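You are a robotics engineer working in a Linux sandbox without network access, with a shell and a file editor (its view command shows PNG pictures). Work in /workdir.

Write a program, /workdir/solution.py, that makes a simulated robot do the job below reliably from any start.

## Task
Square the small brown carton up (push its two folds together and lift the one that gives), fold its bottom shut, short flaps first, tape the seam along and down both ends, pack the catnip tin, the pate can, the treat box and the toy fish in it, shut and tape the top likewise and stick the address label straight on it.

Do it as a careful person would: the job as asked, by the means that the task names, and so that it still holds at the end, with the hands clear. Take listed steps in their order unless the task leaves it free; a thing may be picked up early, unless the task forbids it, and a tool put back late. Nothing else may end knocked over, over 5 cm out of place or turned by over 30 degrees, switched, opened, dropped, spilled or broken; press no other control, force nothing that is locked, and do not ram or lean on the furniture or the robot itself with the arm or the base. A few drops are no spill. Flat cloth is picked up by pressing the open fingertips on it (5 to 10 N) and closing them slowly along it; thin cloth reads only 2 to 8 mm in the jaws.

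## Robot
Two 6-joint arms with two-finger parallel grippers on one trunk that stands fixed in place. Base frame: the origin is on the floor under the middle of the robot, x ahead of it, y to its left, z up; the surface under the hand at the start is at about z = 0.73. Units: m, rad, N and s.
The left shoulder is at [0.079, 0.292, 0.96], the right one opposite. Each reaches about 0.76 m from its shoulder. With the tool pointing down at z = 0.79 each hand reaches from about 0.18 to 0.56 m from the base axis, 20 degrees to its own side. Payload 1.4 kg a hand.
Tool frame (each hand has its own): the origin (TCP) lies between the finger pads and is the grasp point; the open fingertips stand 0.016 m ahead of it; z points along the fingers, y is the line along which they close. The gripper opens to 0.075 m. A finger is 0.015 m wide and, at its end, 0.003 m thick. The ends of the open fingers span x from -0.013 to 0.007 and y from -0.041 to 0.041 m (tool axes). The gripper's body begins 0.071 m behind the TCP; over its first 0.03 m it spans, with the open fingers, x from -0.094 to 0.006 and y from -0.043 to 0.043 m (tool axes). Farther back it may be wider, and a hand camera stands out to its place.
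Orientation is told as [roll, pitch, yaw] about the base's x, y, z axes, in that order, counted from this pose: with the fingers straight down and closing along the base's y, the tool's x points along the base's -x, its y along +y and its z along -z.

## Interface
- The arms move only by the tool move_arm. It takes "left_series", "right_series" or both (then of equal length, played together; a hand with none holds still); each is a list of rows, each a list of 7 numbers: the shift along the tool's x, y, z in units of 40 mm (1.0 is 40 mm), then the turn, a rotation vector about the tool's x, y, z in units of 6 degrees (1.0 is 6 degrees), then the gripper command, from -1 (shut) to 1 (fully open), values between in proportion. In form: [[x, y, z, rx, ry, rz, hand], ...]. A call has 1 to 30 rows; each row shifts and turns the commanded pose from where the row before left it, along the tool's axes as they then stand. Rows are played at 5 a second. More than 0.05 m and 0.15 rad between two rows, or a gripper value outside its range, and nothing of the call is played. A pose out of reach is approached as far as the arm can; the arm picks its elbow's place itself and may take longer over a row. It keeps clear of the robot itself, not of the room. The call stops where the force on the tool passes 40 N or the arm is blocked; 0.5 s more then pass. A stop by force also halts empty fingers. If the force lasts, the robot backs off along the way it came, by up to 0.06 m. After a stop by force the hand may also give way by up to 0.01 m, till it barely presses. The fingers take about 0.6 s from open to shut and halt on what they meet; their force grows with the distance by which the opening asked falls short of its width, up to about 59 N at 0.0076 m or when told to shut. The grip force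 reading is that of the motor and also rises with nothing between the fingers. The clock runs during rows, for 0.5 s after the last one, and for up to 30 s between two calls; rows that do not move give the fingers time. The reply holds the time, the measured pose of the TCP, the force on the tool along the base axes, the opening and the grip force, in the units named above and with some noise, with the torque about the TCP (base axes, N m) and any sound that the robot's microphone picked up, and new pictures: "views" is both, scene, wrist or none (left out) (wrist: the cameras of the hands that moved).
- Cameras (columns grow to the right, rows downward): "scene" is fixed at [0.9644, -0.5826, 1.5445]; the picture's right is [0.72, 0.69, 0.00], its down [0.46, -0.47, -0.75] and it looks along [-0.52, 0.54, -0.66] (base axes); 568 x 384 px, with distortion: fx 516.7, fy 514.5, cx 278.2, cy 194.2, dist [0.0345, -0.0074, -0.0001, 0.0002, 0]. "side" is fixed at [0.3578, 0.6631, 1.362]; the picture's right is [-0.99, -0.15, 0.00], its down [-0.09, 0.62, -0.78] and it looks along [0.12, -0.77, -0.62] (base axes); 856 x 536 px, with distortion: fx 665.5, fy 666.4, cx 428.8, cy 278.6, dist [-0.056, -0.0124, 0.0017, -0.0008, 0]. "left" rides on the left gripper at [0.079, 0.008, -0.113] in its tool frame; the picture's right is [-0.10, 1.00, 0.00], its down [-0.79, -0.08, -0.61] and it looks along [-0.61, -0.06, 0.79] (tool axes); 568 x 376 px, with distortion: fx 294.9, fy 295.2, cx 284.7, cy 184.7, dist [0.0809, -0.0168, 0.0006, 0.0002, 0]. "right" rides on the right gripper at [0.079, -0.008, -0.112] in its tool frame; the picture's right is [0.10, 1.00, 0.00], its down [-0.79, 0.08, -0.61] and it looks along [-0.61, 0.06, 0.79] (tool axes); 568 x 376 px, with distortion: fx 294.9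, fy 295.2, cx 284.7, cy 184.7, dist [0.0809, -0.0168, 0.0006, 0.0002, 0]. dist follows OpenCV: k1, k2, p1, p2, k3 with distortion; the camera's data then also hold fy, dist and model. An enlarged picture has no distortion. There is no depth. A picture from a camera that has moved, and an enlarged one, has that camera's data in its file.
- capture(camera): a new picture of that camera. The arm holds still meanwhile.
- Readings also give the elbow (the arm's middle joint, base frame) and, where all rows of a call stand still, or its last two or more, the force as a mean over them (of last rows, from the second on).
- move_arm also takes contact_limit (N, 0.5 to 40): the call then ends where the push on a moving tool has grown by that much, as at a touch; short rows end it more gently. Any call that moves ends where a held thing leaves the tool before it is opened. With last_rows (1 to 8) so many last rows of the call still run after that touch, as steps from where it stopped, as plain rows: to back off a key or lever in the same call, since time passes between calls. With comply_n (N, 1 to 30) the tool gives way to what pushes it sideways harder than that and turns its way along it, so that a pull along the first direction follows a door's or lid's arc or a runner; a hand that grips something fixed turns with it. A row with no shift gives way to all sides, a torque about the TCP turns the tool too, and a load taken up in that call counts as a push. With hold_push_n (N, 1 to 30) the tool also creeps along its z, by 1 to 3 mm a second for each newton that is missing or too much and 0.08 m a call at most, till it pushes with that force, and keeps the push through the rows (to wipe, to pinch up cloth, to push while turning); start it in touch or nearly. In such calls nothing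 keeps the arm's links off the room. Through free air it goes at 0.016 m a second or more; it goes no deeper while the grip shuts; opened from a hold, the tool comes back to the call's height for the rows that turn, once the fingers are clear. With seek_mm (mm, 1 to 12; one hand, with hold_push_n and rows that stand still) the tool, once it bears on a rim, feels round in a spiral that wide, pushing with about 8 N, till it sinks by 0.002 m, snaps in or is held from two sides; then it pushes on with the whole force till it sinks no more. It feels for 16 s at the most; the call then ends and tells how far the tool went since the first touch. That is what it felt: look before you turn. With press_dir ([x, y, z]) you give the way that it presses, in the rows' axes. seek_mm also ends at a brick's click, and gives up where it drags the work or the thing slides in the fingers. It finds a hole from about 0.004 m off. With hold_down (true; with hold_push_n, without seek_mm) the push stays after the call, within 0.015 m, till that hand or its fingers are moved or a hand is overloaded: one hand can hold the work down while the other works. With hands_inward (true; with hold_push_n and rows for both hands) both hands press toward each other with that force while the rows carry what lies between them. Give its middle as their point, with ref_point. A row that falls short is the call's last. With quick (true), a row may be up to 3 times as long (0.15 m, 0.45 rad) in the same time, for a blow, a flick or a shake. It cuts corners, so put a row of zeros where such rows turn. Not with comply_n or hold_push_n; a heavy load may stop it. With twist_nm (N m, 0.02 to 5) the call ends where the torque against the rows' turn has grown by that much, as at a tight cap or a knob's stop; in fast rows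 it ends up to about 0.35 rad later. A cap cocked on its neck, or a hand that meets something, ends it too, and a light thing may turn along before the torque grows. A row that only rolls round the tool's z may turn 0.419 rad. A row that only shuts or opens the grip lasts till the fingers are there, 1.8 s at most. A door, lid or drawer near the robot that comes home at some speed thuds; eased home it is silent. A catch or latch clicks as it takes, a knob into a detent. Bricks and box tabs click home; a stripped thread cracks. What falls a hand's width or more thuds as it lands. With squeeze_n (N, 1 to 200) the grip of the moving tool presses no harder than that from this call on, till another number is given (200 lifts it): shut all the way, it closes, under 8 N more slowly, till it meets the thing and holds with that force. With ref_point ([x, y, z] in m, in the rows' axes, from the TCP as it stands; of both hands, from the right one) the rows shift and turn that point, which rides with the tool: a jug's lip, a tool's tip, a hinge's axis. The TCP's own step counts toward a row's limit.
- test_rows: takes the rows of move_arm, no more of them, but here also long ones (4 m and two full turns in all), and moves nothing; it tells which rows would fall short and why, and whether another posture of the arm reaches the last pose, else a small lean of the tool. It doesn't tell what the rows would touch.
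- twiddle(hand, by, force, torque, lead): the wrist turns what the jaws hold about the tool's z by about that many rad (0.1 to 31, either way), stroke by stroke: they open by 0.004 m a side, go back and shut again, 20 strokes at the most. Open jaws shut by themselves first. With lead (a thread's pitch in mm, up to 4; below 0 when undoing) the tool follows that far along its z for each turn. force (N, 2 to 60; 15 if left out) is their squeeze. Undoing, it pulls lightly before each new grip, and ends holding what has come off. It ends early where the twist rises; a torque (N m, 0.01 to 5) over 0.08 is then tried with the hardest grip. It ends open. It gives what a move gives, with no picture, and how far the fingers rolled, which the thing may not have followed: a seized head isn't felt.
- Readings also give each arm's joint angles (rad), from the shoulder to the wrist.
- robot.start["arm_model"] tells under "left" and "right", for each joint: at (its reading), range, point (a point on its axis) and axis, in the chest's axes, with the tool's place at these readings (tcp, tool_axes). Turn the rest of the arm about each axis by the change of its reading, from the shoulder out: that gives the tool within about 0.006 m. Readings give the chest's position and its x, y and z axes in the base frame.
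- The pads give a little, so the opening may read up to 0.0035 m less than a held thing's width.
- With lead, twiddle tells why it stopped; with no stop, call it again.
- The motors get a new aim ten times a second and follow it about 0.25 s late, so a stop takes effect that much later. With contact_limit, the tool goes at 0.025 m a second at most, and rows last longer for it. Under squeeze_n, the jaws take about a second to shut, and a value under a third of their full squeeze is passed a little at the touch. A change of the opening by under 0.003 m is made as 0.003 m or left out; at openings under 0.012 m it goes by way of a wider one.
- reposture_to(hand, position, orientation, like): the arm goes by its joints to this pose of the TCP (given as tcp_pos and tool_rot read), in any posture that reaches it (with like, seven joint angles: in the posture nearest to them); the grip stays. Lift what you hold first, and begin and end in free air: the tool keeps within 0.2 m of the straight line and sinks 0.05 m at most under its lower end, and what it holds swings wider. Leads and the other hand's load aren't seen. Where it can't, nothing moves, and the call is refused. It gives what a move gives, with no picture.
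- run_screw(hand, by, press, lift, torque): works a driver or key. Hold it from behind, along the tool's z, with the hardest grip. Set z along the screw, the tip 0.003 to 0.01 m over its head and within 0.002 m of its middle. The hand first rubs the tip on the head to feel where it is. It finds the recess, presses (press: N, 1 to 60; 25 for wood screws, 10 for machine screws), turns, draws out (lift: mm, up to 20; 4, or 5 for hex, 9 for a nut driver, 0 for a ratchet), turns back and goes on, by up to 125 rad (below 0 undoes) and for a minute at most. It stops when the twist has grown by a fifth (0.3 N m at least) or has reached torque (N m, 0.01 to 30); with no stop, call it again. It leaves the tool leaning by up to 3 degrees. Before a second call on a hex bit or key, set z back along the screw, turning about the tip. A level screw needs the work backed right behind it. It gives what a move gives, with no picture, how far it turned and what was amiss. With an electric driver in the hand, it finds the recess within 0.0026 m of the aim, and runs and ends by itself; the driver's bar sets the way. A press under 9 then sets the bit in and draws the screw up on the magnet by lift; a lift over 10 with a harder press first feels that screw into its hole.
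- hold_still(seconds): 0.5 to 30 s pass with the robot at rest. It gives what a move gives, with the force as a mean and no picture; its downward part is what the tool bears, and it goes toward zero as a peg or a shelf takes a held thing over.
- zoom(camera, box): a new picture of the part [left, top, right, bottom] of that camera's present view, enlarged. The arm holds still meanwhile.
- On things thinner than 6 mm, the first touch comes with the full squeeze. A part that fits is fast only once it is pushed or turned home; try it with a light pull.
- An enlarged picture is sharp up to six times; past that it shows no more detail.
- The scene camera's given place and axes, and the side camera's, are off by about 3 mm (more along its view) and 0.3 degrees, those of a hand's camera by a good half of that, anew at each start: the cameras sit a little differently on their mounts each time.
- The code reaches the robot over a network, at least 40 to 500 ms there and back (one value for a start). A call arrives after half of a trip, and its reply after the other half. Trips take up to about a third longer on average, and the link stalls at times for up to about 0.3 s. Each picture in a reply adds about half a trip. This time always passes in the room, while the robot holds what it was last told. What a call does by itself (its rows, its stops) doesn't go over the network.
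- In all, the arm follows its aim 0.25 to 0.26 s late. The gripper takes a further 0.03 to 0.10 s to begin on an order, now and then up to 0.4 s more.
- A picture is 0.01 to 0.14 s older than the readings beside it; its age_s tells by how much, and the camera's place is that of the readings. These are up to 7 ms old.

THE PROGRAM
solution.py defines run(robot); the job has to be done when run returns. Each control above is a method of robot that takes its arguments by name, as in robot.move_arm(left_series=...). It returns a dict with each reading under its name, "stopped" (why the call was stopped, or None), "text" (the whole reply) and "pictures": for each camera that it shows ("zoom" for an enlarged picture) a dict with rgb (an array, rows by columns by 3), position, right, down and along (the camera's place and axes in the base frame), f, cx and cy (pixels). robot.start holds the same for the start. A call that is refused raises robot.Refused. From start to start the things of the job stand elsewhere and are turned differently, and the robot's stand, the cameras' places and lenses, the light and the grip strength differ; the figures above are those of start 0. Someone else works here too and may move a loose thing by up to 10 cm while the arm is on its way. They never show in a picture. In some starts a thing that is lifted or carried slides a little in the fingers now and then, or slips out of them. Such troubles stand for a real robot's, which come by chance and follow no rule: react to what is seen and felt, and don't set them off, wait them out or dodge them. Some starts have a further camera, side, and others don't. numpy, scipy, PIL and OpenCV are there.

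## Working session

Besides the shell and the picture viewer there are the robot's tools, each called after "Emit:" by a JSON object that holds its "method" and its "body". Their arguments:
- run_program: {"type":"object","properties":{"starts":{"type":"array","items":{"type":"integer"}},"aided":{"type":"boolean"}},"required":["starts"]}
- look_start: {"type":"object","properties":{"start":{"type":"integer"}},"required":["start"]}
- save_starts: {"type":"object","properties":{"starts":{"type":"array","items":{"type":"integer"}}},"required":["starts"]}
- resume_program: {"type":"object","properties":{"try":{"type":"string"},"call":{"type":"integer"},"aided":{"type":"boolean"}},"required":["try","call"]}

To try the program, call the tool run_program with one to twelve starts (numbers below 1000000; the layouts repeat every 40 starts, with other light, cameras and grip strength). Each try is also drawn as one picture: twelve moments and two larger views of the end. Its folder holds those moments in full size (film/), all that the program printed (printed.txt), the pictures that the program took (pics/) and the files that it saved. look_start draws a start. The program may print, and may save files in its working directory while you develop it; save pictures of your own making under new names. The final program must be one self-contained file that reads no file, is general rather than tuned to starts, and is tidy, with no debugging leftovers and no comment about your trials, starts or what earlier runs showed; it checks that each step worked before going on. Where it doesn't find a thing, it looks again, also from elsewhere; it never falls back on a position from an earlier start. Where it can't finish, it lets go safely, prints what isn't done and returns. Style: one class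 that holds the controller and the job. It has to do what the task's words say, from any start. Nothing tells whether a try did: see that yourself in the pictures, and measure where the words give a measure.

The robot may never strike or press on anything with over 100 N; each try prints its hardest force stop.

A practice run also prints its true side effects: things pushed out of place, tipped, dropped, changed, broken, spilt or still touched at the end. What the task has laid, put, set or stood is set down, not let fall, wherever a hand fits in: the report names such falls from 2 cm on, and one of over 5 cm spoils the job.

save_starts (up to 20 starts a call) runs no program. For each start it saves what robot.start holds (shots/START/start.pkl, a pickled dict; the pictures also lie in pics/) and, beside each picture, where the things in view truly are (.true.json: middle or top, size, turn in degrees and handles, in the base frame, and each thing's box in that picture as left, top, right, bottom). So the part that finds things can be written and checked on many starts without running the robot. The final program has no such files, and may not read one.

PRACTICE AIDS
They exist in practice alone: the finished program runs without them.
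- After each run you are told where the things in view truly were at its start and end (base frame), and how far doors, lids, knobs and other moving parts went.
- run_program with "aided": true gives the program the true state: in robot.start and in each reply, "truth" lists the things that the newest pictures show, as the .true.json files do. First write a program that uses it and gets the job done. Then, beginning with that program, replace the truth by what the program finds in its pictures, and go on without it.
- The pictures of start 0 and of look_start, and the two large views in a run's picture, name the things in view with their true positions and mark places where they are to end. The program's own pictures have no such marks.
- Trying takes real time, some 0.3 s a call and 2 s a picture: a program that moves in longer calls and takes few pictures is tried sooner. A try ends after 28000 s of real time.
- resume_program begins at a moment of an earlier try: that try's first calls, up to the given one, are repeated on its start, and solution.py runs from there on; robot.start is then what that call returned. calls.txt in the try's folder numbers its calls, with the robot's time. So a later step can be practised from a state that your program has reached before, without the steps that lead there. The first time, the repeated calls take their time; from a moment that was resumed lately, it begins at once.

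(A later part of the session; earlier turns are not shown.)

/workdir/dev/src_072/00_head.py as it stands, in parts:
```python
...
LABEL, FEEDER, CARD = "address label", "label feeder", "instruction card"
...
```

View /workdir/pics/m.png

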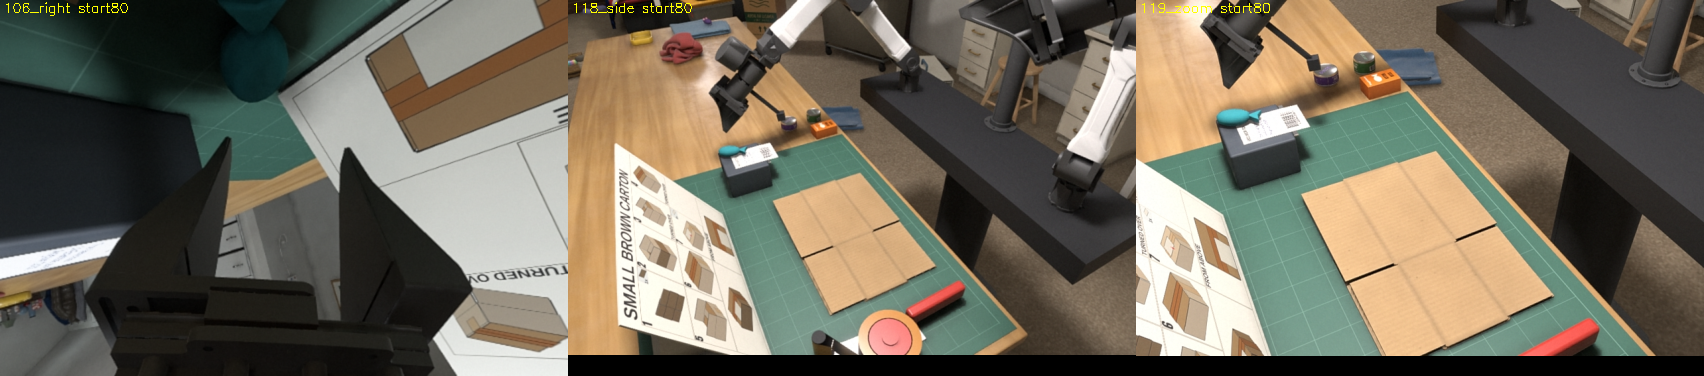

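```bash
cd /workdir && cat src/65_seeing*; cat src/25_matching*
```

```text
    # ------------------------------------------------------------ seeing where things are

    def screens(self, *but):
        """The faces of the tall things, which may hide others."""
        faces = [face for name in (CARD, FEEDER) if name in self.things and name not in but
                 for face in posed(self.things[name], looks_of(name))]
        if CARTON in self.things and CARTON not in but:
            faces += carton_looks(self.things[CARTON], self.shear, self.flaps)
        return faces

    def tiles(self, near, radius, height, yaws):
        """Guesses 0.1 m apart that cover the table within this radius."""
        steps = np.arange(-8, 9) * 0.1
        spots = [np.add(near[:2], step) for step in itertools.product(steps, steps) if np.hypot(*step) <= radius]
        return [level(x, y, height, yaw) for x, y in spots for yaw in yaws
                if self.front - 0.05 < x < self.front + 0.6 and -0.8 < y < self.side + 0.05]

    def search(self, name, pictures, near, radius, needed=RECOGNISED, stances=(np.eye(4),)):
        """Whether these pictures show a thing within this radius; if so, it is remembered."""
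        yaws = SQUARE * np.arange({TIN: len(stances), CAN: len(stances), BOX: 2, CARD: 1}.get(name, 4))
        guesses = self.tiles(near, radius, MAT + GUN_HEIGHT * (name == GUN), yaws)
        return bool(guesses) and self.recognise(name, pictures, guesses, 0.05, SQUARE / 2, needed, stances)

    def recognise(self, name, pictures, guesses, reach, turn, needed=RECOGNISED, stances=(np.eye(4),)):
        def fit(stance):
            faces, turns = posed(stance, looks_of(name)), name not in ROUND or is_on_edge(stance)
            score, T = locate(pictures, faces, guesses, reach, turn * turns, self.screens(name), taken)
            if len(stances) > 1: self.note("stance", round(score, 2))  #dev
            return score - 0.02 * is_on_edge(stance), T @ stance

        taken = [self.things[other][:3, 3] for other in ROUND if other != name and other in self.things]
        score, T = max(map(fit, stances), key=lambda fit: fit[0])
        self.note("see", name, round(score, 2), T[:2, 3], round(np.degrees(yaw_of(T))), "EDGE" * is_on_edge(T))  #dev
        if score > needed:
            self.remember(name, T)
            if name == FEEDER:
                self.remember(LABEL, T @ ON_FEEDER)
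        return score > needed

    def survey(self):
        """Calibrate, and find the mat's edges and everything on it."""
        pictures = self.calibrate()
        xs, ys = np.arange(0.05, 0.8, 0.004), np.arange(-0.6, 0.8, 0.004)
        plane = np.stack(np.broadcast_arrays(xs[:, None], ys, MAT), -1)
        mat = sum(cv2.remap(mat_mask(p["rgb"]) & ~p["hidden"], np.float32(project(p, plane)), None, cv2.INTER_NEAREST)
                  for p in pictures) >= 2
        self.front, self.side = xs[mat.sum(1) > 60].min(), ys[mat.sum(0) > 25].max()
        self.solids["table"] = [(pose((self.front + 0.415, self.side - 0.725, MAT - 0.02)), vec(0.44, 0.735, 0.02))]
        self.note("mat", self.front, self.side); self.record("survey", None, pictures)  #dev
        middle = vec(self.front + 0.25, self.side - 0.35, MAT)
        for name in (CARD, FEEDER, GUN, *SIZE):
            if not self.search(name, pictures, middle, 0.55):
                self.find(name, middle)
        self.gun_home = self.things[GUN]
        self.find_carton(pictures, middle, [(ON_LONG_WALL, self.shear)])

    def see(self, name, hand):
        """Look at a thing from where the hand is, and go looking for it if it is not there."""
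        pictures, opening = [self.look(hand)], self.opening[hand]
        self.record("see", name, pictures)  #dev
        if not self.recognise(name, pictures, [self.things[name]], 0.012, 0.25):
            self.find(name, self.things[name][:3, 3])
            self.park(OTHER[hand])
            self.opening[hand] = opening

    def find(self, name, near):
        """Look for a thing near where it should be, in the carton if that is open, and all over the table."""
        inside = [(apply(self.things[CARTON], -0.02 * Z), 0.06, CERTAIN)] if self.flaps[0].max() < -0.2 else []
        table = [(vec(self.front + 0.2, self.side - aside, MAT), 0.12, RECOGNISED)
                 for aside in (0.65, 0.9, 1.15, 0.4, 0.15)]
        pictures, nearby = [], (near, 0.12, RECOGNISED)
        for spot, radius, needed in [nearby, *inside, nearby, *table, (near, 0.12, GLIMPSED)]:
            pictures.append(self.look_at(spot, radius, screens=self.screens(name), earlier=pictures))
            self.record("find", name, pictures)  #dev
            if self.search(name, pictures, spot, 0.15 if len(pictures) == 1 else 0.3, needed, stances_of(name)):
                return
        raise RuntimeError(f"the {name} is nowhere to be seen")

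    def see_carton(self):
        """Bring the carton's pose and shape up to date."""
        if not self.carton_seen:
            self.pictures = self.views()
            self.record("carton", None, self.pictures)  #dev
            if not self.follow_carton(self.things[CARTON]):
                shapes = [(stance, SQUARE) for stance in STANCES] + [(ON_LONG_WALL, shear) for shear in (FLAT, 0.5, 1)]
                possible = 1 if self.flaps.min() > 1.2 else len(STANCES) if self.flaps.max() > 1.5 else len(shapes)
                self.find_carton(self.pictures, self.things[CARTON][:3, 3], shapes[:possible])
        self.carton_seen = True
        return True

    def follow_carton(self, K):
        """Whether the newest pictures show the carton near K."""
        def base(stance, half):
            return K @ level(0, 0, 0, half * np.pi) @ inverse(stance_pose(stance, self.shear, self.flaps))

        stance, half = max(itertools.product(STANCES, (0, 1)), key=lambda key: base(*key)[2, 2] - 0.01 * key[1])
        guess, flaps = level(*K[:2, 3], MAT, yaw_of(base(stance, half))), np.roll(self.flaps, 2 * half, axis=1)
        fit = fit_carton(self.pictures, [guess], 0.1, 0.5, stance, self.shear, flaps, self.screens(CARTON))
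        unmoved = self.carried and fit[0] > GLIMPSED and np.less(apart(K, fit[1]), (0.008, 0.07)).all()
        return unmoved or self.accept_carton(CERTAIN, *fit)

    def find_carton(self, pictures, near, shapes):
        """Try these stances and shears all round a place, with further pictures until the fit is good."""
        guesses = self.tiles(near, 0.3, MAT, SQUARE * np.arange(4))
        for needed in np.linspace(CERTAIN, RECOGNISED, 3):
            fit = max((fit_carton(pictures, guesses, 0.05, SQUARE / 2, *shape, self.flaps, self.screens(CARTON))
                       for shape in shapes), key=lambda fit: fit[0])
            if self.accept_carton(needed, *fit):
                return
            likeliest = fit[1][:3, 3] if fit[0] > 0.4 else near
            self.pictures = pictures = [*pictures, self.look_at(likeliest, 0.2, earlier=pictures)]
        raise RuntimeError("the carton is not recognised")

    def accept_carton(self, needed, score, K, shear, flaps):
        self.note("see carton", round(score, 2), K[:3, 3], "yaw %.0f up %.0f shear %.0f" % (np.degrees(yaw_of(K)), K[2, 2], np.degrees(shear)), np.degrees(flaps[0]).round())  #dev
        if score > needed:
            self.shear, self.flaps = shear, flaps
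            self.remember(CARTON, K)
        return score > needed

    def see_packed(self, name):
        """Whether one of the goods lies in the carton. If it should but is not seen there, it is looked for."""
        self.see_carton()
        T = self.things[name]
        if self.is_packed(name) and locate(self.pictures, looks_of(name), [T], 0.02, 0.25, self.screens())[0] < 0.35:
            self.find(name, T[:3, 3])
        return self.is_packed(name)

    def see_tape(self):
        """Whether both long flaps differ in colour near the seam and farther out, all along it."""
        self.see_carton()
        seam, along = self.things[CARTON] @ SEAM, np.linspace(-0.09, 0.09, 10)
        spots = apply(seam, [(x, y, 0) for y in (-0.012, 0.012, -0.052, 0.052) for x in along])

        def shows_tape(picture):
            middle, beside = brownness(picture, spots).reshape(2, 2, -1)
            return abs(middle - np.fmax(*beside)) > 0.08

        def is_shown():
            self.note("tape", [round(shows_tape(picture).mean(), 2) for picture in self.pictures])  #dev
            return np.any([shows_tape(picture) for picture in self.pictures], axis=0).mean() > 0.75

        if not is_shown():
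            self.pictures.append(self.look_at(seam[:3, 3], 0.12, earlier=self.pictures))
        return is_shown()

    def see_label(self):
        """Whether the label lies on the carton's top."""
        self.see_carton()
        guesses = [self.things[CARTON] @ SEAM @ pose((x, y, 0)) for x in (-0.03, 0.03) for y in (-0.03, 0.03)]
        return self.recognise(LABEL, self.pictures, guesses, 0.03, 0.5, CERTAIN)

    def label_waits(self):
        """Whether the label lies on its feeder."""
        T = self.things[FEEDER] @ ON_FEEDER
        pictures = [self.look_at(T[:3, 3], 0.08, self.screens(FEEDER))]
        self.record("label", None, pictures)  #dev
        self.park(*HANDS)
        return self.recognise(LABEL, pictures, [T], 0.006, 0.1)

    def gun_slide(self):
        """How far the hand's camera shows the gun to have slid in the jaws; endless if it is not recognised there."""
        pictures, T = [self.look(LEFT)], self.here(LEFT) @ inverse(self.carried[LEFT][1])
        self.record("grip", T, pictures)  #dev
        score, slide = max((align(pictures, looks_of(GUN), T @ pose(slide * X), 0, 0, 0.001, ())[0], slide)
                           for slide in np.linspace(-0.02, 0.02, 41))
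        self.note("see grip", round(score, 2), round(slide * 1000))  #dev
        return abs(slide) if score > 0.3 else np.inf


# ---------------------------------------------------------------- finding things in pictures
# A thing's looks are flat convex faces: corners, colour, and how much each side counts as an edge.

def oval(x, y, z, half_length, half_width, count=12):
    angles = np.arange(count) * 2 * np.pi / count
    return np.array([vec(x, y, z) + (half_length, half_width, 0) * heading(angle) for angle in angles])


def oblong(x, y, z, half_length, half_width):
    return vec(x, y, z) + np.array([(1, 1, 0), (-1, 1, 0), (-1, -1, 0), (1, -1, 0)]) * (half_length, half_width, 0)


def prism(top, height, colour, top_colour):
    foot = top - height * Z
    sides = [(np.array([top[i], foot[i], foot[i - 1], top[i - 1]]), colour, (0.5 * (len(top) == 4), 0.7, 0, 0))
             for i in range(len(top))]
    return [(top, top_colour, 1)] + sides


def looks_of(name):
    if name == FISH:
        tail = np.array([(-0.016, 0, 0.014), (-0.036, 0.014, 0.014), (-0.036, -0.014, 0.014)])
        return [(oval(0.0095, 0, 0.011, 0.028, 0.018), "cyan", 1), (tail, "cyan", 1)]
    if name in SIZE:
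        length, width, height = SIZE[name]
        top = (oblong if name == BOX else oval)(0, 0, height, length / 2, width / 2)
        side, end = {TIN: ("green", "steel"), CAN: ("purple", "steel"), BOX: ("orange", "orange")}[name]
        return [*prism(top, height, side, end), (top - height * Z, end, 0)]
    if name == GUN:
        return [*prism(oblong(0.007, 0, 0.015, 0.063, 0.01), 0.03, "red", "red"),
                *prism(oval(0.128, 0.027, 0.025, 0.054, 0.054, 20), 0.046, "tape", "tape"),
                (oval(0.128, 0.027, 0.0265, 0.038, 0.038, 20), "red", 1)]
    if name == LABEL:
        return [(oblong(0, 0, 0, 0.057, 0.038), "white", 1)]
    if name == FEEDER:
        return prism(oblong(0, 0, 0.073, 0.057, 0.059), 0.073, "slate", "slate") + posed(ON_FEEDER, looks_of(LABEL))
    card = np.array([(0, 0.21, 0), (0, -0.21, 0), (0.135, -0.21, 0.27), (0.135, 0.21, 0.27)])
    return [(card, "white", (1, 0.5, 0, 0.5))]


def carton_looks(K, shear, flaps):
    faces = []
    for (T, half), angle in zip(carton_panels(K, shear, flaps), [None] * 4 + list(flaps.flat)):
        corners = apply(T, oblong(0, 0, 0, half[0] + 0.001, half[2])[:, (0, 2, 1)])
        corners = np.roll(corners, 2 * (len(faces) >= 8), axis=0)
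        weights = (0, 0.5, 0, 0.5) if angle is None else (angle != SQUARE, 0.6, min(abs(angle), 1), 0.6)
        faces.append((corners, "board", weights))
    return faces


def posed(T, faces):
    return [(apply(T, corners), *rest) for corners, *rest in faces]


def radius_of(faces):
    corners = np.vstack([face[0] for face in faces])
    return np.sqrt(2 * np.mean(corners[:, :2] ** 2))


def in_view(picture, points):
    height, width = picture["hidden"].shape
    u, v = project(picture, points).astype(int).T
    return ~picture["hidden"][np.clip(v, 0, height - 1), np.clip(u, 0, width - 1)]


def hidden_by(picture, bodies):
    """Mask of the picture's rim and of the pixels behind these convex groups of balls."""
    mask, camera = np.ones(picture["rgb"].shape[:2], np.uint8), picture["pose"]
    mask[2:-2, 2:-2] = 0
    ring = oval(0, 0, 0, 1, 1, 8) @ camera[:3, :3].T
    for balls in bodies:
        points = (balls[:, None, :3] + (balls[:, None, 3:] + 0.003) * ring).reshape(-1, 3)
        points = points[(points - camera[:3, 3]) @ camera[:3, 2] > 0.01]
        if len(points):
            cv2.fillConvexPoly(mask, cv2.convexHull(project(picture, points).astype(np.int32)), 1)
    return mask > 0


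def edge_distances(rgb):
    """For each direction, the distance from every pixel to the nearest edge that runs that way."""
    tone = cv2.GaussianBlur(np.log(rgb.astype(np.float32) + 25), (0, 0), 1.0)
    gx, gy = (cv2.Sobel(tone, cv2.CV_32F, *order) * 125 for order in ((1, 0), (0, 1)))
    edges = cv2.Canny(gx.astype(np.int16), gy.astype(np.int16), 22, 40, L2gradient=True) > 0
    sine, cosine = (cv2.GaussianBlur(term.sum(2), (0, 0), 1.0) for term in (2 * gx * gy, gx * gx - gy * gy))
    runs = np.arctan2(sine, cosine) / 2 + SQUARE
    return [cv2.distanceTransform(np.uint8(~edges | (abs(wrap(runs - way, np.pi)) > 0.25)), cv2.DIST_L2, 3)
            for way in np.arange(DIRECTIONS) * np.pi / DIRECTIONS]


def evidence(picture):
    """Layers of a picture: edge distances in quarter pixels, then how well each colour fits. Unseen pixels hold 255."""
    def fits(hues, saturations, least):
        in_hue = abs(wrap(hue - sum(hues) / 2, 360)) <= np.ptp(hues) / 2
        return in_hue & (saturations[0] <= saturation) & (saturation <= saturations[1]) & (value >= least)

    if "layers" not in picture:
        balanced = cv2.GaussianBlur(picture["rgb"] * picture["tint"], (0, 0), 0.8)
        hue, saturation, value = cv2.split(cv2.cvtColor(balanced, cv2.COLOR_RGB2HSV))
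        glare = 110 * (picture["rgb"].max(2) > 248)
        colours = [np.max([glare] + [250 * fits(*shade) for shade in shades], axis=0) for shades in COLOURS.values()]
        layers = np.uint8([np.minimum(4 * distance, 250) for distance in edge_distances(picture["rgb"])]
                          + [cv2.GaussianBlur(np.float32(colour), (0, 0), 1) for colour in colours])
        layers[:, picture["hidden"]] = 255
        picture["layers"] = layers
    return picture["layers"]


def brownness(picture, points):
    """How much less blue than red the picture is at these points; not a number where they are not seen."""
    pixels = np.float32(project(picture, points))[None]
    red, _, blue = cv2.remap(cv2.blur(picture["rgb"], (3, 3)), pixels, None, cv2.INTER_LINEAR)[0].T + 5.0
    return np.where(in_view(picture, points), np.log(red / blue), np.nan)


def covered(eye, points, faces):
    """Which points have one of the faces between them and the eye."""
    hidden, sights = np.zeros(len(points), bool), points - eye
    for corners, *_ in faces:
        sides = np.cross(corners - eye, np.roll(corners, -1, 0) - eye)
        normal = unit(sides.sum(0))
        depth = normal @ (corners[0] - eye)
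        hidden |= (sights @ sides.T * depth > 0).all(1) & (sights @ normal * np.sign(depth) > abs(depth) + 0.001)
    return hidden


def probes(faces, spacing):
    """Pieces of the faces' sides: middle, run, weight as an edge, the middle of the face and its colour's layer."""
    sides = np.array([np.r_[a, b - a, weight, corners.mean(0), DIRECTIONS + list(COLOURS).index(colour)]
                      for corners, colour, weights in faces
                      for a, b, weight in zip(corners, np.roll(corners, -1, 0), np.resize(weights, len(corners)))])
    counts = np.ceil(norm(sides[:, 3:6], axis=1) / spacing).astype(int)
    sides[:, 3:6] /= counts[:, None]
    pieces = np.repeat(sides, counts, axis=0)
    steps = np.concatenate([np.arange(count) + 0.5 for count in counts])
    runs = pieces[:, 3:6]
    return pieces[:, :3] + steps[:, None] * runs, runs, pieces[:, 6], pieces[:, 7:10], pieces[:, 10].astype(int)


def tally(pictures, faces, motions, blur, screens=()):
    """For each motion of the faces: the length of their edges that the pictures bear out, and that is in view;
    then likewise the area that has the right colour. Edges may be off by about `blur`.

    A small part always counts as seen and wrong, so that a mere glimpse is not trusted.
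    """
    points, runs, weights, middles, colours = probes(faces, max(0.008, 4 * blur))
    inner = middles + (points - middles) * np.resize((0.85, 0.4, 0.68), len(points))[:, None]
    doubt = 0, weights @ norm(runs, axis=1), 0, norm(np.cross(points - middles, runs), axis=1).sum() / 3
    counts, each = np.outer(doubt, [0.06] * len(motions)), motions[:, :3].transpose(0, 2, 1)

    def read(picture, layer, pixels):
        layers = evidence(picture)
        u, v = (np.clip(pixels[..., i] + 0.5, 0, layers.shape[2 - i] - 1).astype(int) for i in (0, 1))
        return layers[layer, v, u]

    def pixels_of(picture, points):
        return project(picture, points @ each[:, :3] + each[:, 3:])

    for picture in pictures:
        eye = picture["pose"][:3, 3]
        on_edge, on_face = ~covered(eye, np.vstack([points, inner]), [*faces, *screens]).reshape(2, -1)
        on_edge &= weights > 0
        sights = (points - eye) / norm(points - eye, axis=1)[:, None]
        lengths = (weights * norm(np.cross(sights, runs), axis=1))[on_edge]
        areas = abs(np.cross(points - middles, runs) * sights).sum(1)[on_face] / 2
        pixels = pixels_of(picture, points[on_edge])
        ways = pixels_of(picture, (points + runs / 10)[on_edge]) - pixels
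        directions = np.round(np.arctan2(ways[..., 1], ways[..., 0]) * DIRECTIONS / np.pi).astype(int)
        gaps = read(picture, directions % DIRECTIONS, pixels)
        fits = read(picture, colours[on_face], pixels_of(picture, inner[on_face]))
        slack = 4 * np.hypot(1.2, blur * picture["f"] / norm(points.mean(0) - eye))
        counts += [(gaps < 255) / (1 + (gaps / slack) ** 2) @ lengths, (gaps < 255) @ lengths,
                   (fits < 255) * fits / 250 @ areas, (fits < 255) @ areas]
    return counts


def align(pictures, faces, T, reach, turn, step, screens, taken=()):
    """The best score, from 0 to 1, and pose of faces that may be slid and turned in the x-y plane of their frame T."""
    radius = radius_of(faces)
    shifts, turns = (np.linspace(-span, span, 1 + 2 * int(np.ceil(span / size)))
                     for span, size in ((reach, step), (turn, step / radius)))
    offsets = np.array(list(itertools.product(shifts, shifts, turns)))
    poses = np.tile(np.eye(4), (len(offsets), 1, 1))
    poses[:, :2, 3], poses[:, :3, :3] = offsets[:, :2], Rotation.from_rotvec(offsets[:, 2:] * Z).as_matrix()
    motions = T @ poses @ inverse(T)
    found, length, fitting, area = tally(pictures, posed(T, faces), motions, 0.6 * step + 0.0003, screens)
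    scores = (found / length) ** 0.6 * (fitting / area) ** 0.4
    for spot in taken:
        scores *= norm(apply(T, poses[:, :3, 3]) - spot, axis=1) > 0.03
    return scores.max(), T @ poses[np.argmax(scores)]


def best_views(pictures, faces, count):
    """The pictures that show most of the faces, from nearest by."""
    points = probes(faces, 0.05)[0]

    def worth(picture):
        sight = points.mean(0) - picture["pose"][:3, 3]
        return in_view(picture, points).mean() ** 3 * (0.3 - unit(sight)[2]) / (0.3 + norm(sight))

    return sorted(pictures, key=worth)[-count:] if len(pictures) > count else pictures


def locate(pictures, faces, guesses, reach, turn, screens=(), taken=()):
    """The best score and pose of a thing within this reach and turn of a guess, off the spots that are taken."""
    fits, radius = [(0, T) for T in guesses], radius_of(faces)
    for step, kept in zip(np.geomspace(min(reach / 3, max(0.01, radius / 6)), 0.0006, 4), (len(fits), 8, 3, 1)):
        fits = [align(best_views(pictures, posed(T, faces), 4), faces, T, reach, turn, step, screens, taken)
                for _, T in sorted(fits, key=lambda fit: -fit[0])[:kept]]
        reach, turn = step, min(turn, step / radius)
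    return fits[0]


def stance_pose(stance, shear, flaps):
    """The carton's pose over a point of the mat as it rests on either end, on a long wall or on a short one."""
    R = (np.eye(3), rot(np.pi * X), rot(SQUARE * X), rot(SQUARE * X) @ rot(-shear * Z))[stance]
    return pose(-box_corners(carton_panels(pose(R=R), shear, flaps))[..., 2].min() * Z, R)


def fit_carton(pictures, guesses, reach, turn, stance, shear, expected, screens):
    """The score, pose, shear and flap angles of the carton, which should have about this shear and these angles."""
    def looks(shear, flaps):
        return carton_looks(stance_pose(stance, shear, expected), shear, flaps)

    def merit(index, angle):
        faces = looks(shear, np.where(np.arange(8).reshape(2, 4) == index, angle, flaps))
        found, length, fitting, area = tally(pictures, posed(T, faces), np.eye(4)[None], 0.002, screens)[:, 0]
        return found - 0.45 * length + 15 * (fitting - area) - 0.15 * min(abs(angle - expected[0, index]), 0.4)

    flaps = expected.copy()
    _, T = locate(pictures, looks(shear, flaps), guesses, reach, turn, screens)
    pictures = best_views(pictures, posed(T, looks(shear, flaps)), 4)
    for step in (0.15, 0.05, 0.02):
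        shears = shear + step * np.arange(-2, 3) if shear > 0.2 and expected.max() < 1.5 else [shear]
        fits = [(*align(pictures, looks(angle, flaps), T, 0.16 * step, step / 2, 0.04 * step, screens), angle)
                for angle in np.maximum(shears, FLAT)]
        _, T, shear = max(fits, key=lambda fit: fit[0])
        for index in (3, 1, 2, 0) if stance == UPRIGHT and expected[0].min() < 1.5 else ():
            angles = np.arange(-0.8, 1.9, 0.06) if step > 0.02 else flaps[0, index] + step * np.arange(-5, 6)
            flaps[0, index] = max(angles, key=lambda angle: merit(index, angle))
    score, T = align(pictures, looks(shear, flaps), T, 0.002, 0.01, 0.0006, screens)
    return score, T @ stance_pose(stance, shear, expected), shear, flaps
```

```bash
cd /workdir && sed -n '/^CARTON\|^TIN\|^GUN\b/,$p' src/00_head* | head -120; grep -n -A22 "^def stances_of\|^def grasp_on\|^def is_on_edge\|^def grasp_yaws" src/*.py | cut -d- -f3- | head -90
```

```text
CARTON = "carton"
LENGTH, WIDTH, BOARD, FLAP, SLOT = 0.21, 0.15, 0.0035, 0.076, 0.002
LONG_HINGE, SHORT_HINGE = 0.0507, 0.047
FLAT, HALF_OPEN, SQUARE = 0.035, 0.55, np.pi / 2
LONG, SHORT = 0, 1
UPRIGHT, UPTURNED, ON_LONG_WALL, ON_SHORT_WALL = STANCES = range(4)
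SPRING_BACK, SETTING = 0.59, 6  # a crease keeps this part of the angle at which it is held for so many seconds
FLAP_SQUEEZE = 25
FOLD_OPENING = {LEFT: 0.0, RIGHT: 0.0093}
FOLD_FORCE = (0.21, 0.35, 0.52, 0.79, 1.05, 1.31, 1.57, 1.83), (18, 15, 12, 9, 7, 6, 5, 4)  # by the walls' angle
# Where the arms like to have the carton for each step: a spot, and headings of its length.
SQUARING_PLACE = (0.44, 0.03), (-1.57, -1.37, -1.77, -2.0)
CREASING_PLACE = (0.4, 0.0), (1.57, 1.37, 1.77)
TAPING_PLACE = (0.4, 0.05), (0.4, 0.55, 0.28)
PACKING_PLACE = (0.41, -0.02), (-0.9, -0.75, -1.05, -0.55)

# Goods, each in a frame at the middle of its foot with x along its length.
TIN, CAN, BOX, FISH = "catnip tin", "pate can", "treat box", "toy fish"
SIZE = {TIN: (0.048, 0.048, 0.036), CAN: (0.053, 0.053, 0.03), BOX: (0.075, 0.045, 0.032), FISH: (0.074, 0.034, 0.022)}
# Their places along and across the carton leave the short flaps room to be creased. Then come the way that each
# slides up to its neighbour, and the tool's tilt.
STOWAGE = {FISH: (0.053, -0.031, 0, 0.3), BOX: (-0.016, -0.031, 0.013, 0.15),
           TIN: (-0.025, 0.032, 0.003, 0.15), CAN: (0.028, 0.032, -0.011, 0.15)}
PACKING_LEAN, SPREADING = 0.22, (-0.25, -0.55, -0.85, -1.1)
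ROUND = TIN, CAN
SOFT_SQUEEZE, HOVER = 10, 0.06

# Tape gun, in a frame at the middle of its handle with x toward the roller and z along the roll's axis.
GUN = "tape gun"
ROLL, ROLLER, ROLLER_RADIUS = np.array([0.13, 0.027, 0]), np.array([0.234, -0.033, 0]), 0.012
GUN_BALANCE, GUN_HEIGHT = np.array([0.108, 0.015, 0]), 0.029
GUN_GRIPS = [(False, tilt) for tilt in (0.3, 0.15, 0.45, 0, -0.2)] + [(True, tilt) for tilt in (0, -0.3, 0.3)]
GUN_BALLS = 0.001 * np.array([(-45, 0, 0, 17), (-15, 0, 0, 17), (110, 7, 0, 34), (150, 7, 0, 34), (110, 47, 0, 34),
                              (150, 47, 0, 34), (195, -5, 0, 28), (232, -25, 14, 20), (232, -25, -14, 20)])

# The seam's frame lies on the middle of the closed end. The roller's way is counted from there.
SEAM = np.array([[1, 0, 0, 0], [0, 1, 0, 0], [0, 0, 1, LONG_HINGE + BOARD / 2], [0, 0, 0, 1]])
SEAM_END = LENGTH / 2 + BOARD
HANDOVER, CORNER, TAPE_RUN = -0.05, SEAM_END + ROLLER_RADIUS * SQUARE / 2, 0.177
ROUND_CORNER = np.array([-0.03, -0.02, -0.008, 0.008, 0.02, 0.028, 0.04])  # stations, and the roller's forces there
ROLLER_PRESS, ROLLER_DRIVE = (5.5, 4.5, 1, 0.3, 2.5, 5.5, 5.5), (0, 0, 0.5, 1.5, 1.5, 1, 0.5)

LABEL, FEEDER, CARD = "address label", "label feeder", "instruction card"
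WEIGHT = {TIN: 0.3, CAN: 0.8, BOX: 0.4, FISH: 0.1, GUN: 4.0, LABEL: 0.0}
LABEL_ASIDE, LABEL_DRAW, LABEL_HOLDS = 0.03, 0.045, ((0.043, 0), (0.015, 0), (-0.012, 0))
HELD_BALLS = {GUN: GUN_BALLS, LABEL: np.array([(x, y, -0.01 - x / 3, 0.02) for x in (0, 0.04) for y in (-0.02, 0.02)])}
GRIPPED = {GUN: 0.022, LABEL: 0.0, **{name: size[1] for name, size in SIZE.items()}}
PARTS = {  # boxes that cover a thing: middle and half size
    **{name: [((0, 0, size[2] / 2), np.divide(size, 2))] for name, size in SIZE.items()},
    GUN: [((0.005, 0, 0), (0.065, 0.011, 0.015)), (ROLL, (0.053, 0.053, 0.029)),
          ((0.218, -0.015, 0), (0.033, 0.03, 0.029))],
    LABEL: [((0, 0, 0), (0.057, 0.038, 0.001))],
    FEEDER: [((0, 0, 0.037), (0.059, 0.06, 0.037))],
    CARD: [((0.015 + 0.03 * step, 0, 0.03 + 0.06 * step), (0.015, 0.21, 0.03)) for step in range(5)]}
ON_FEEDER = np.array([[1, 0, 0, -0.025], [0, 1, 0, 0], [0, 0, 1, 0.075], [0, 0, 0, 1]])

# Pictures. A colour's shades are ranges of hue and saturation and a least value, once the mat has its usual tint.
DIRECTIONS, MAT_TINT = 12, np.array([0.72, 1.0, 0.885])
GLIMPSED, RECOGNISED, CERTAIN = 0.38, 0.46, 0.61
COLOURS = {"board": [((15, 70), (0.15, 0.9), 0)], "tape": [((18, 45), (0.52, 1), 0)], "red": [((-15, 15), (0.4, 1), 0)],
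           "orange": [((12, 29), (0.72, 1), 0), ((12, 31), (0.53, 1), 140), ((12, 45), (0.58, 1), 215)],
           "cyan": [((173, 200), (0.4, 1), 0)], "purple": [((205, 340), (0.1, 1), 0)],
           "green": [((55, 142), (0.12, 1), 0)], "steel": [((0, 360), (0, 0.2), 60)],
           "white": [((0, 360), (0, 0.2), 130)], "slate": [((0, 360), (0, 0.22), 0)]}
src/10_geometry.py:87:def grasp_on(name, yaw, tilt=0.0, lean=0.0):
    """Tool pose in the frame of one of the goods. The camera is toward `yaw`; `tilt` raises it."""
    R = rot(yaw * Z) @ rot(lean * X) @ rot(-tilt * Y) @ rot(np.pi * X)
    return pose((0.005 * (name == FISH), 0, max(SIZE[name][2] - 0.014, 0.011)), R) @ pose((0.002, 0, -0.008))


src/10_geometry.py:93:def grasp_yaws(name):
    return np.arange(0, 2 * np.pi, np.pi / 9 if name in ROUND else np.pi)


src/10_geometry.py:97:def stances_of(name):
    """The poses in which a thing may have come to rest over a point of the table: flat, on edge or on end."""
    if name not in (TIN, CAN, BOX):
        return [np.eye(4)]
    length, width, height = SIZE[name]
    return [np.eye(4)] + [pose((0, height / 2, tall / 2), rot(SQUARE * X) @ rot(turn * Z))
                          for tall, turn in {width: 0, length: SQUARE}.items()]


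src/10_geometry.py:106:def is_on_edge(T):
    return bool(T[2, 2] < 0.5)


def hovering(T, height=HOVER):
    return [T, shifted(T, height * Z)]


def stowed(name):
    """The poses of one of the goods and of the tool that sets it down, in the upright carton's frame."""
    along, across, _, tilt = STOWAGE[name]
    place = pose((along, across, BOARD / 2 - SHORT_HINGE))
    grasp = grasp_on(name, np.pi * (along < 0), tilt, PACKING_LEAN * np.sign(along * across))
    return place, shifted(place @ grasp, PACKING_LEAN * GRIPPED[name] / 3 * Z)


def fold_pose(K, first, hand, shear, skew):
    """Tool pose with a fingertip's edge on a fold of the lying carton, as its walls go from `first` to `shear`.

    The left fold stays on the mat and slides toward the right one, which rises.
    """
    along, inward = K[:3, 0], rot(skew * Z) @ K[:3, 0] * SIGN[hand]
    slid = 0.6 * WIDTH * (np.cos(first) - max(np.cos(shear), 0)) - (LENGTH + WIDTH * np.cos(first)) / 2
```

```bash
cd /workdir
for d in runs/0{67,69,70,71,73}_start*; do grep -A14 "TROUBLE.*not in the hand" $d/notes.txt | awk -v d=${d#runs/} '/TROUBLE.*not in the hand/{w=$0; sub(/.*TROUBLE the /,"",w); n=w; sub(/ is not.*/,"",n); s=(w~/stow/&&w!~/set_aside/)?"stow":"other"; want=1; next} want&&/ see /&&index($0,n){sub(/^[^]]*\] see /,""); print d,s,$0; want=0}'; done; sed -n '/def look_at/,/^    def views/p' src/60_looking*
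```

```text
067_start14 stow treat box 0.76 [ 0.482 -0.456] 75
067_start14 stow treat box 0.64 [ 0.519 -0.178] -59
067_start19 stow treat box 0.58 [ 0.429 -0.486] 72
067_start19 stow pate can 0.73 [ 0.346 -0.465] 0
067_start9 stow pate can 0.28 [ 0.501 -0.402] 0
069_start30 stow treat box 0.61 [ 0.396 -0.57 ] -11 
069_start32 stow catnip tin 0.64 [ 0.408 -0.396] 90 
069_start37 stow catnip tin 0.68 [ 0.342 -0.373] 0 
069_start60 stow toy fish 0.76 [ 0.465 -0.396] -152 
069_start60 stow toy fish 0.71 [ 0.227 -0.545] 117 
069_start60 other tape gun 0.68 [0.271 0.482] -50 
069_start61 stow pate can 0.25 [ 0.65  -0.263] 27 EDGE
069_start79 stow catnip tin 0.62 [ 0.594 -0.608] 90 
069_start79 other tape gun 0.78 [0.533 0.473] -117 
070_start101 other catnip tin 0.69 [ 0.504 -0.374] 0 
070_start135 other pate can 0.26 [0.293 0.127] 90 
070_start135 other pate can 0.65 [ 0.553 -0.451] 0 
070_start151 other treat box 0.74 [ 0.383 -0.221] 111 
070_start51 stow pate can 0.77 [ 0.501 -0.488] 90 
070_start57 stow treat box 0.3 [ 0.414 -0.488] 22 
070_start81 other tape gun 0.17 [0.521 0.213] -170 
071_start84 stow pate can 0.72 [ 0.653 -0.441] 90 
071_start97 stow catnip tin 0.69 [ 0.336 -0.466] 0 
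073_start100 other pate can 0.7 [ 0.264 -0.277] 0 
073_start72 stow treat box 0.55 [ 0.46  -0.388] 102 
073_start80 other toy fish 0.72 [ 0.673 -0.292] -26 
073_start91 other catnip tin 0.72 [ 0.355 -0.153] 90 
073_start91 other catnip tin 0.77 [ 0.36  -0.155] 90 
073_start91 other treat box 0.77 [ 0.423 -0.46 ] 88 
    def look_at(self, middle, radius, screens=(), earlier=()):
        """A picture of a level disc from where a free hand sees it best, and from elsewhere than the earlier ones."""
        points, boxes = np.vstack([middle, oval(*middle, radius, radius)]), self.boxes()
        free = [hand for hand in HANDS if hand not in self.carried]
        self.opening.update(dict.fromkeys(free, 0.0))
        arms = {hand: [self.balls(OTHER[hand])] for hand in free}

        def rate(least, hand, q):
            T = chain(hand, q * MIRROR[hand])[0]
            camera = T @ self.mount[hand]
            eye = camera[:3, 3]
            worth = (0.3 + unit(eye - middle)[2]) / (0.6 + norm(eye - middle))
            worth *= min([1] + [norm(eye - picture["pose"][:3, 3]) / 0.12 for picture in earlier])
            if worth > least:
                seen = in_view(dict(self.lens[hand], pose=camera), points)
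                if worth * seen.mean() ** 2 > least:
                    seen &= ~covered(eye, points, screens)
                worth *= seen.mean() ** 2
            return worth if worth <= least or self.ease(hand, [T], boxes, arms[hand], 0.7) > 0.7 else -np.inf

        postures = np.random.default_rng(len(earlier)).uniform(*LOOKING_RANGE, (3000, 6))
        _, (hand, q) = self.best(rate, free, postures, enough=np.inf)
        self.travel(hand, self.solve(hand, chain(hand, q * MIRROR[hand])[0]))
        return self.look(hand)

    def calibrate(self):
        """Look over the bench from many postures and fit each arm's errors to the mat's grid."""
        self.opening = {h: 0.0 for h in HANDS}
        sights, pictures = {h: [] for h in HANDS}, {h: [] for h in HANDS}
        for left, right in zip([*SURVEY, PARKED], [*SURVEY[::-1], PARKED]):
            self.turn_joints(left=left, right=right * MIRROR[RIGHT])
            for hand in HANDS:
                self.lens[hand] = picture = self.look(hand)
                pictures[hand].append((self.joints(hand), picture))
                found = left is not PARKED and pose_on_grid(picture, picture["pose"], self.here(hand)[:3, 3])
                if found:
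                    sights[hand].append((self.joints(hand), *found))
        require(min(map(len, sights.values())) >= 4, "the mat's grid is not seen well enough to calibrate the arms")
        self.fit_arms(sights)
        for hand in HANDS:
            mat = np.median(np.vstack([p["rgb"][mat_mask(p["rgb"]) > 0] for _, p in pictures[hand]]), axis=0)
            self.tint[hand] = np.float32(MAT_TINT * mat[1] / mat)
        return [dict(picture, pose=true_pose(h, q, self.errors[h]) @ self.mount[h], tint=self.tint[h])
                for h in HANDS for q, picture in pictures[h]]

    def fit_arms(self, sights):
        slips = [(camera @ inverse(self.mount[h]) - chain(h, q)[0])[:2, 3] for h in HANDS for q, camera, _ in sights[h]]
        self.grid_shift = np.r_[np.angle(np.exp(2j * np.pi / GRID * np.array(slips)).sum(0)) * GRID / (2 * np.pi), 0]
        for hand in HANDS:
            self.errors[hand], self.mount[hand] = fit_arm(hand, sights[hand], self.mount[hand], self.grid_shift)
            self.note("calibration", hand, len(sights[hand]), (self.errors[hand] * 1000).round(), self.grid_shift, np.array([norm(wrap((true_pose(hand, q, self.errors[hand]) - c @ inverse(self.mount[hand]))[:3, 3], GRID)) * 1000 for q, c, _ in sights[hand]]).round(1))  #dev
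```

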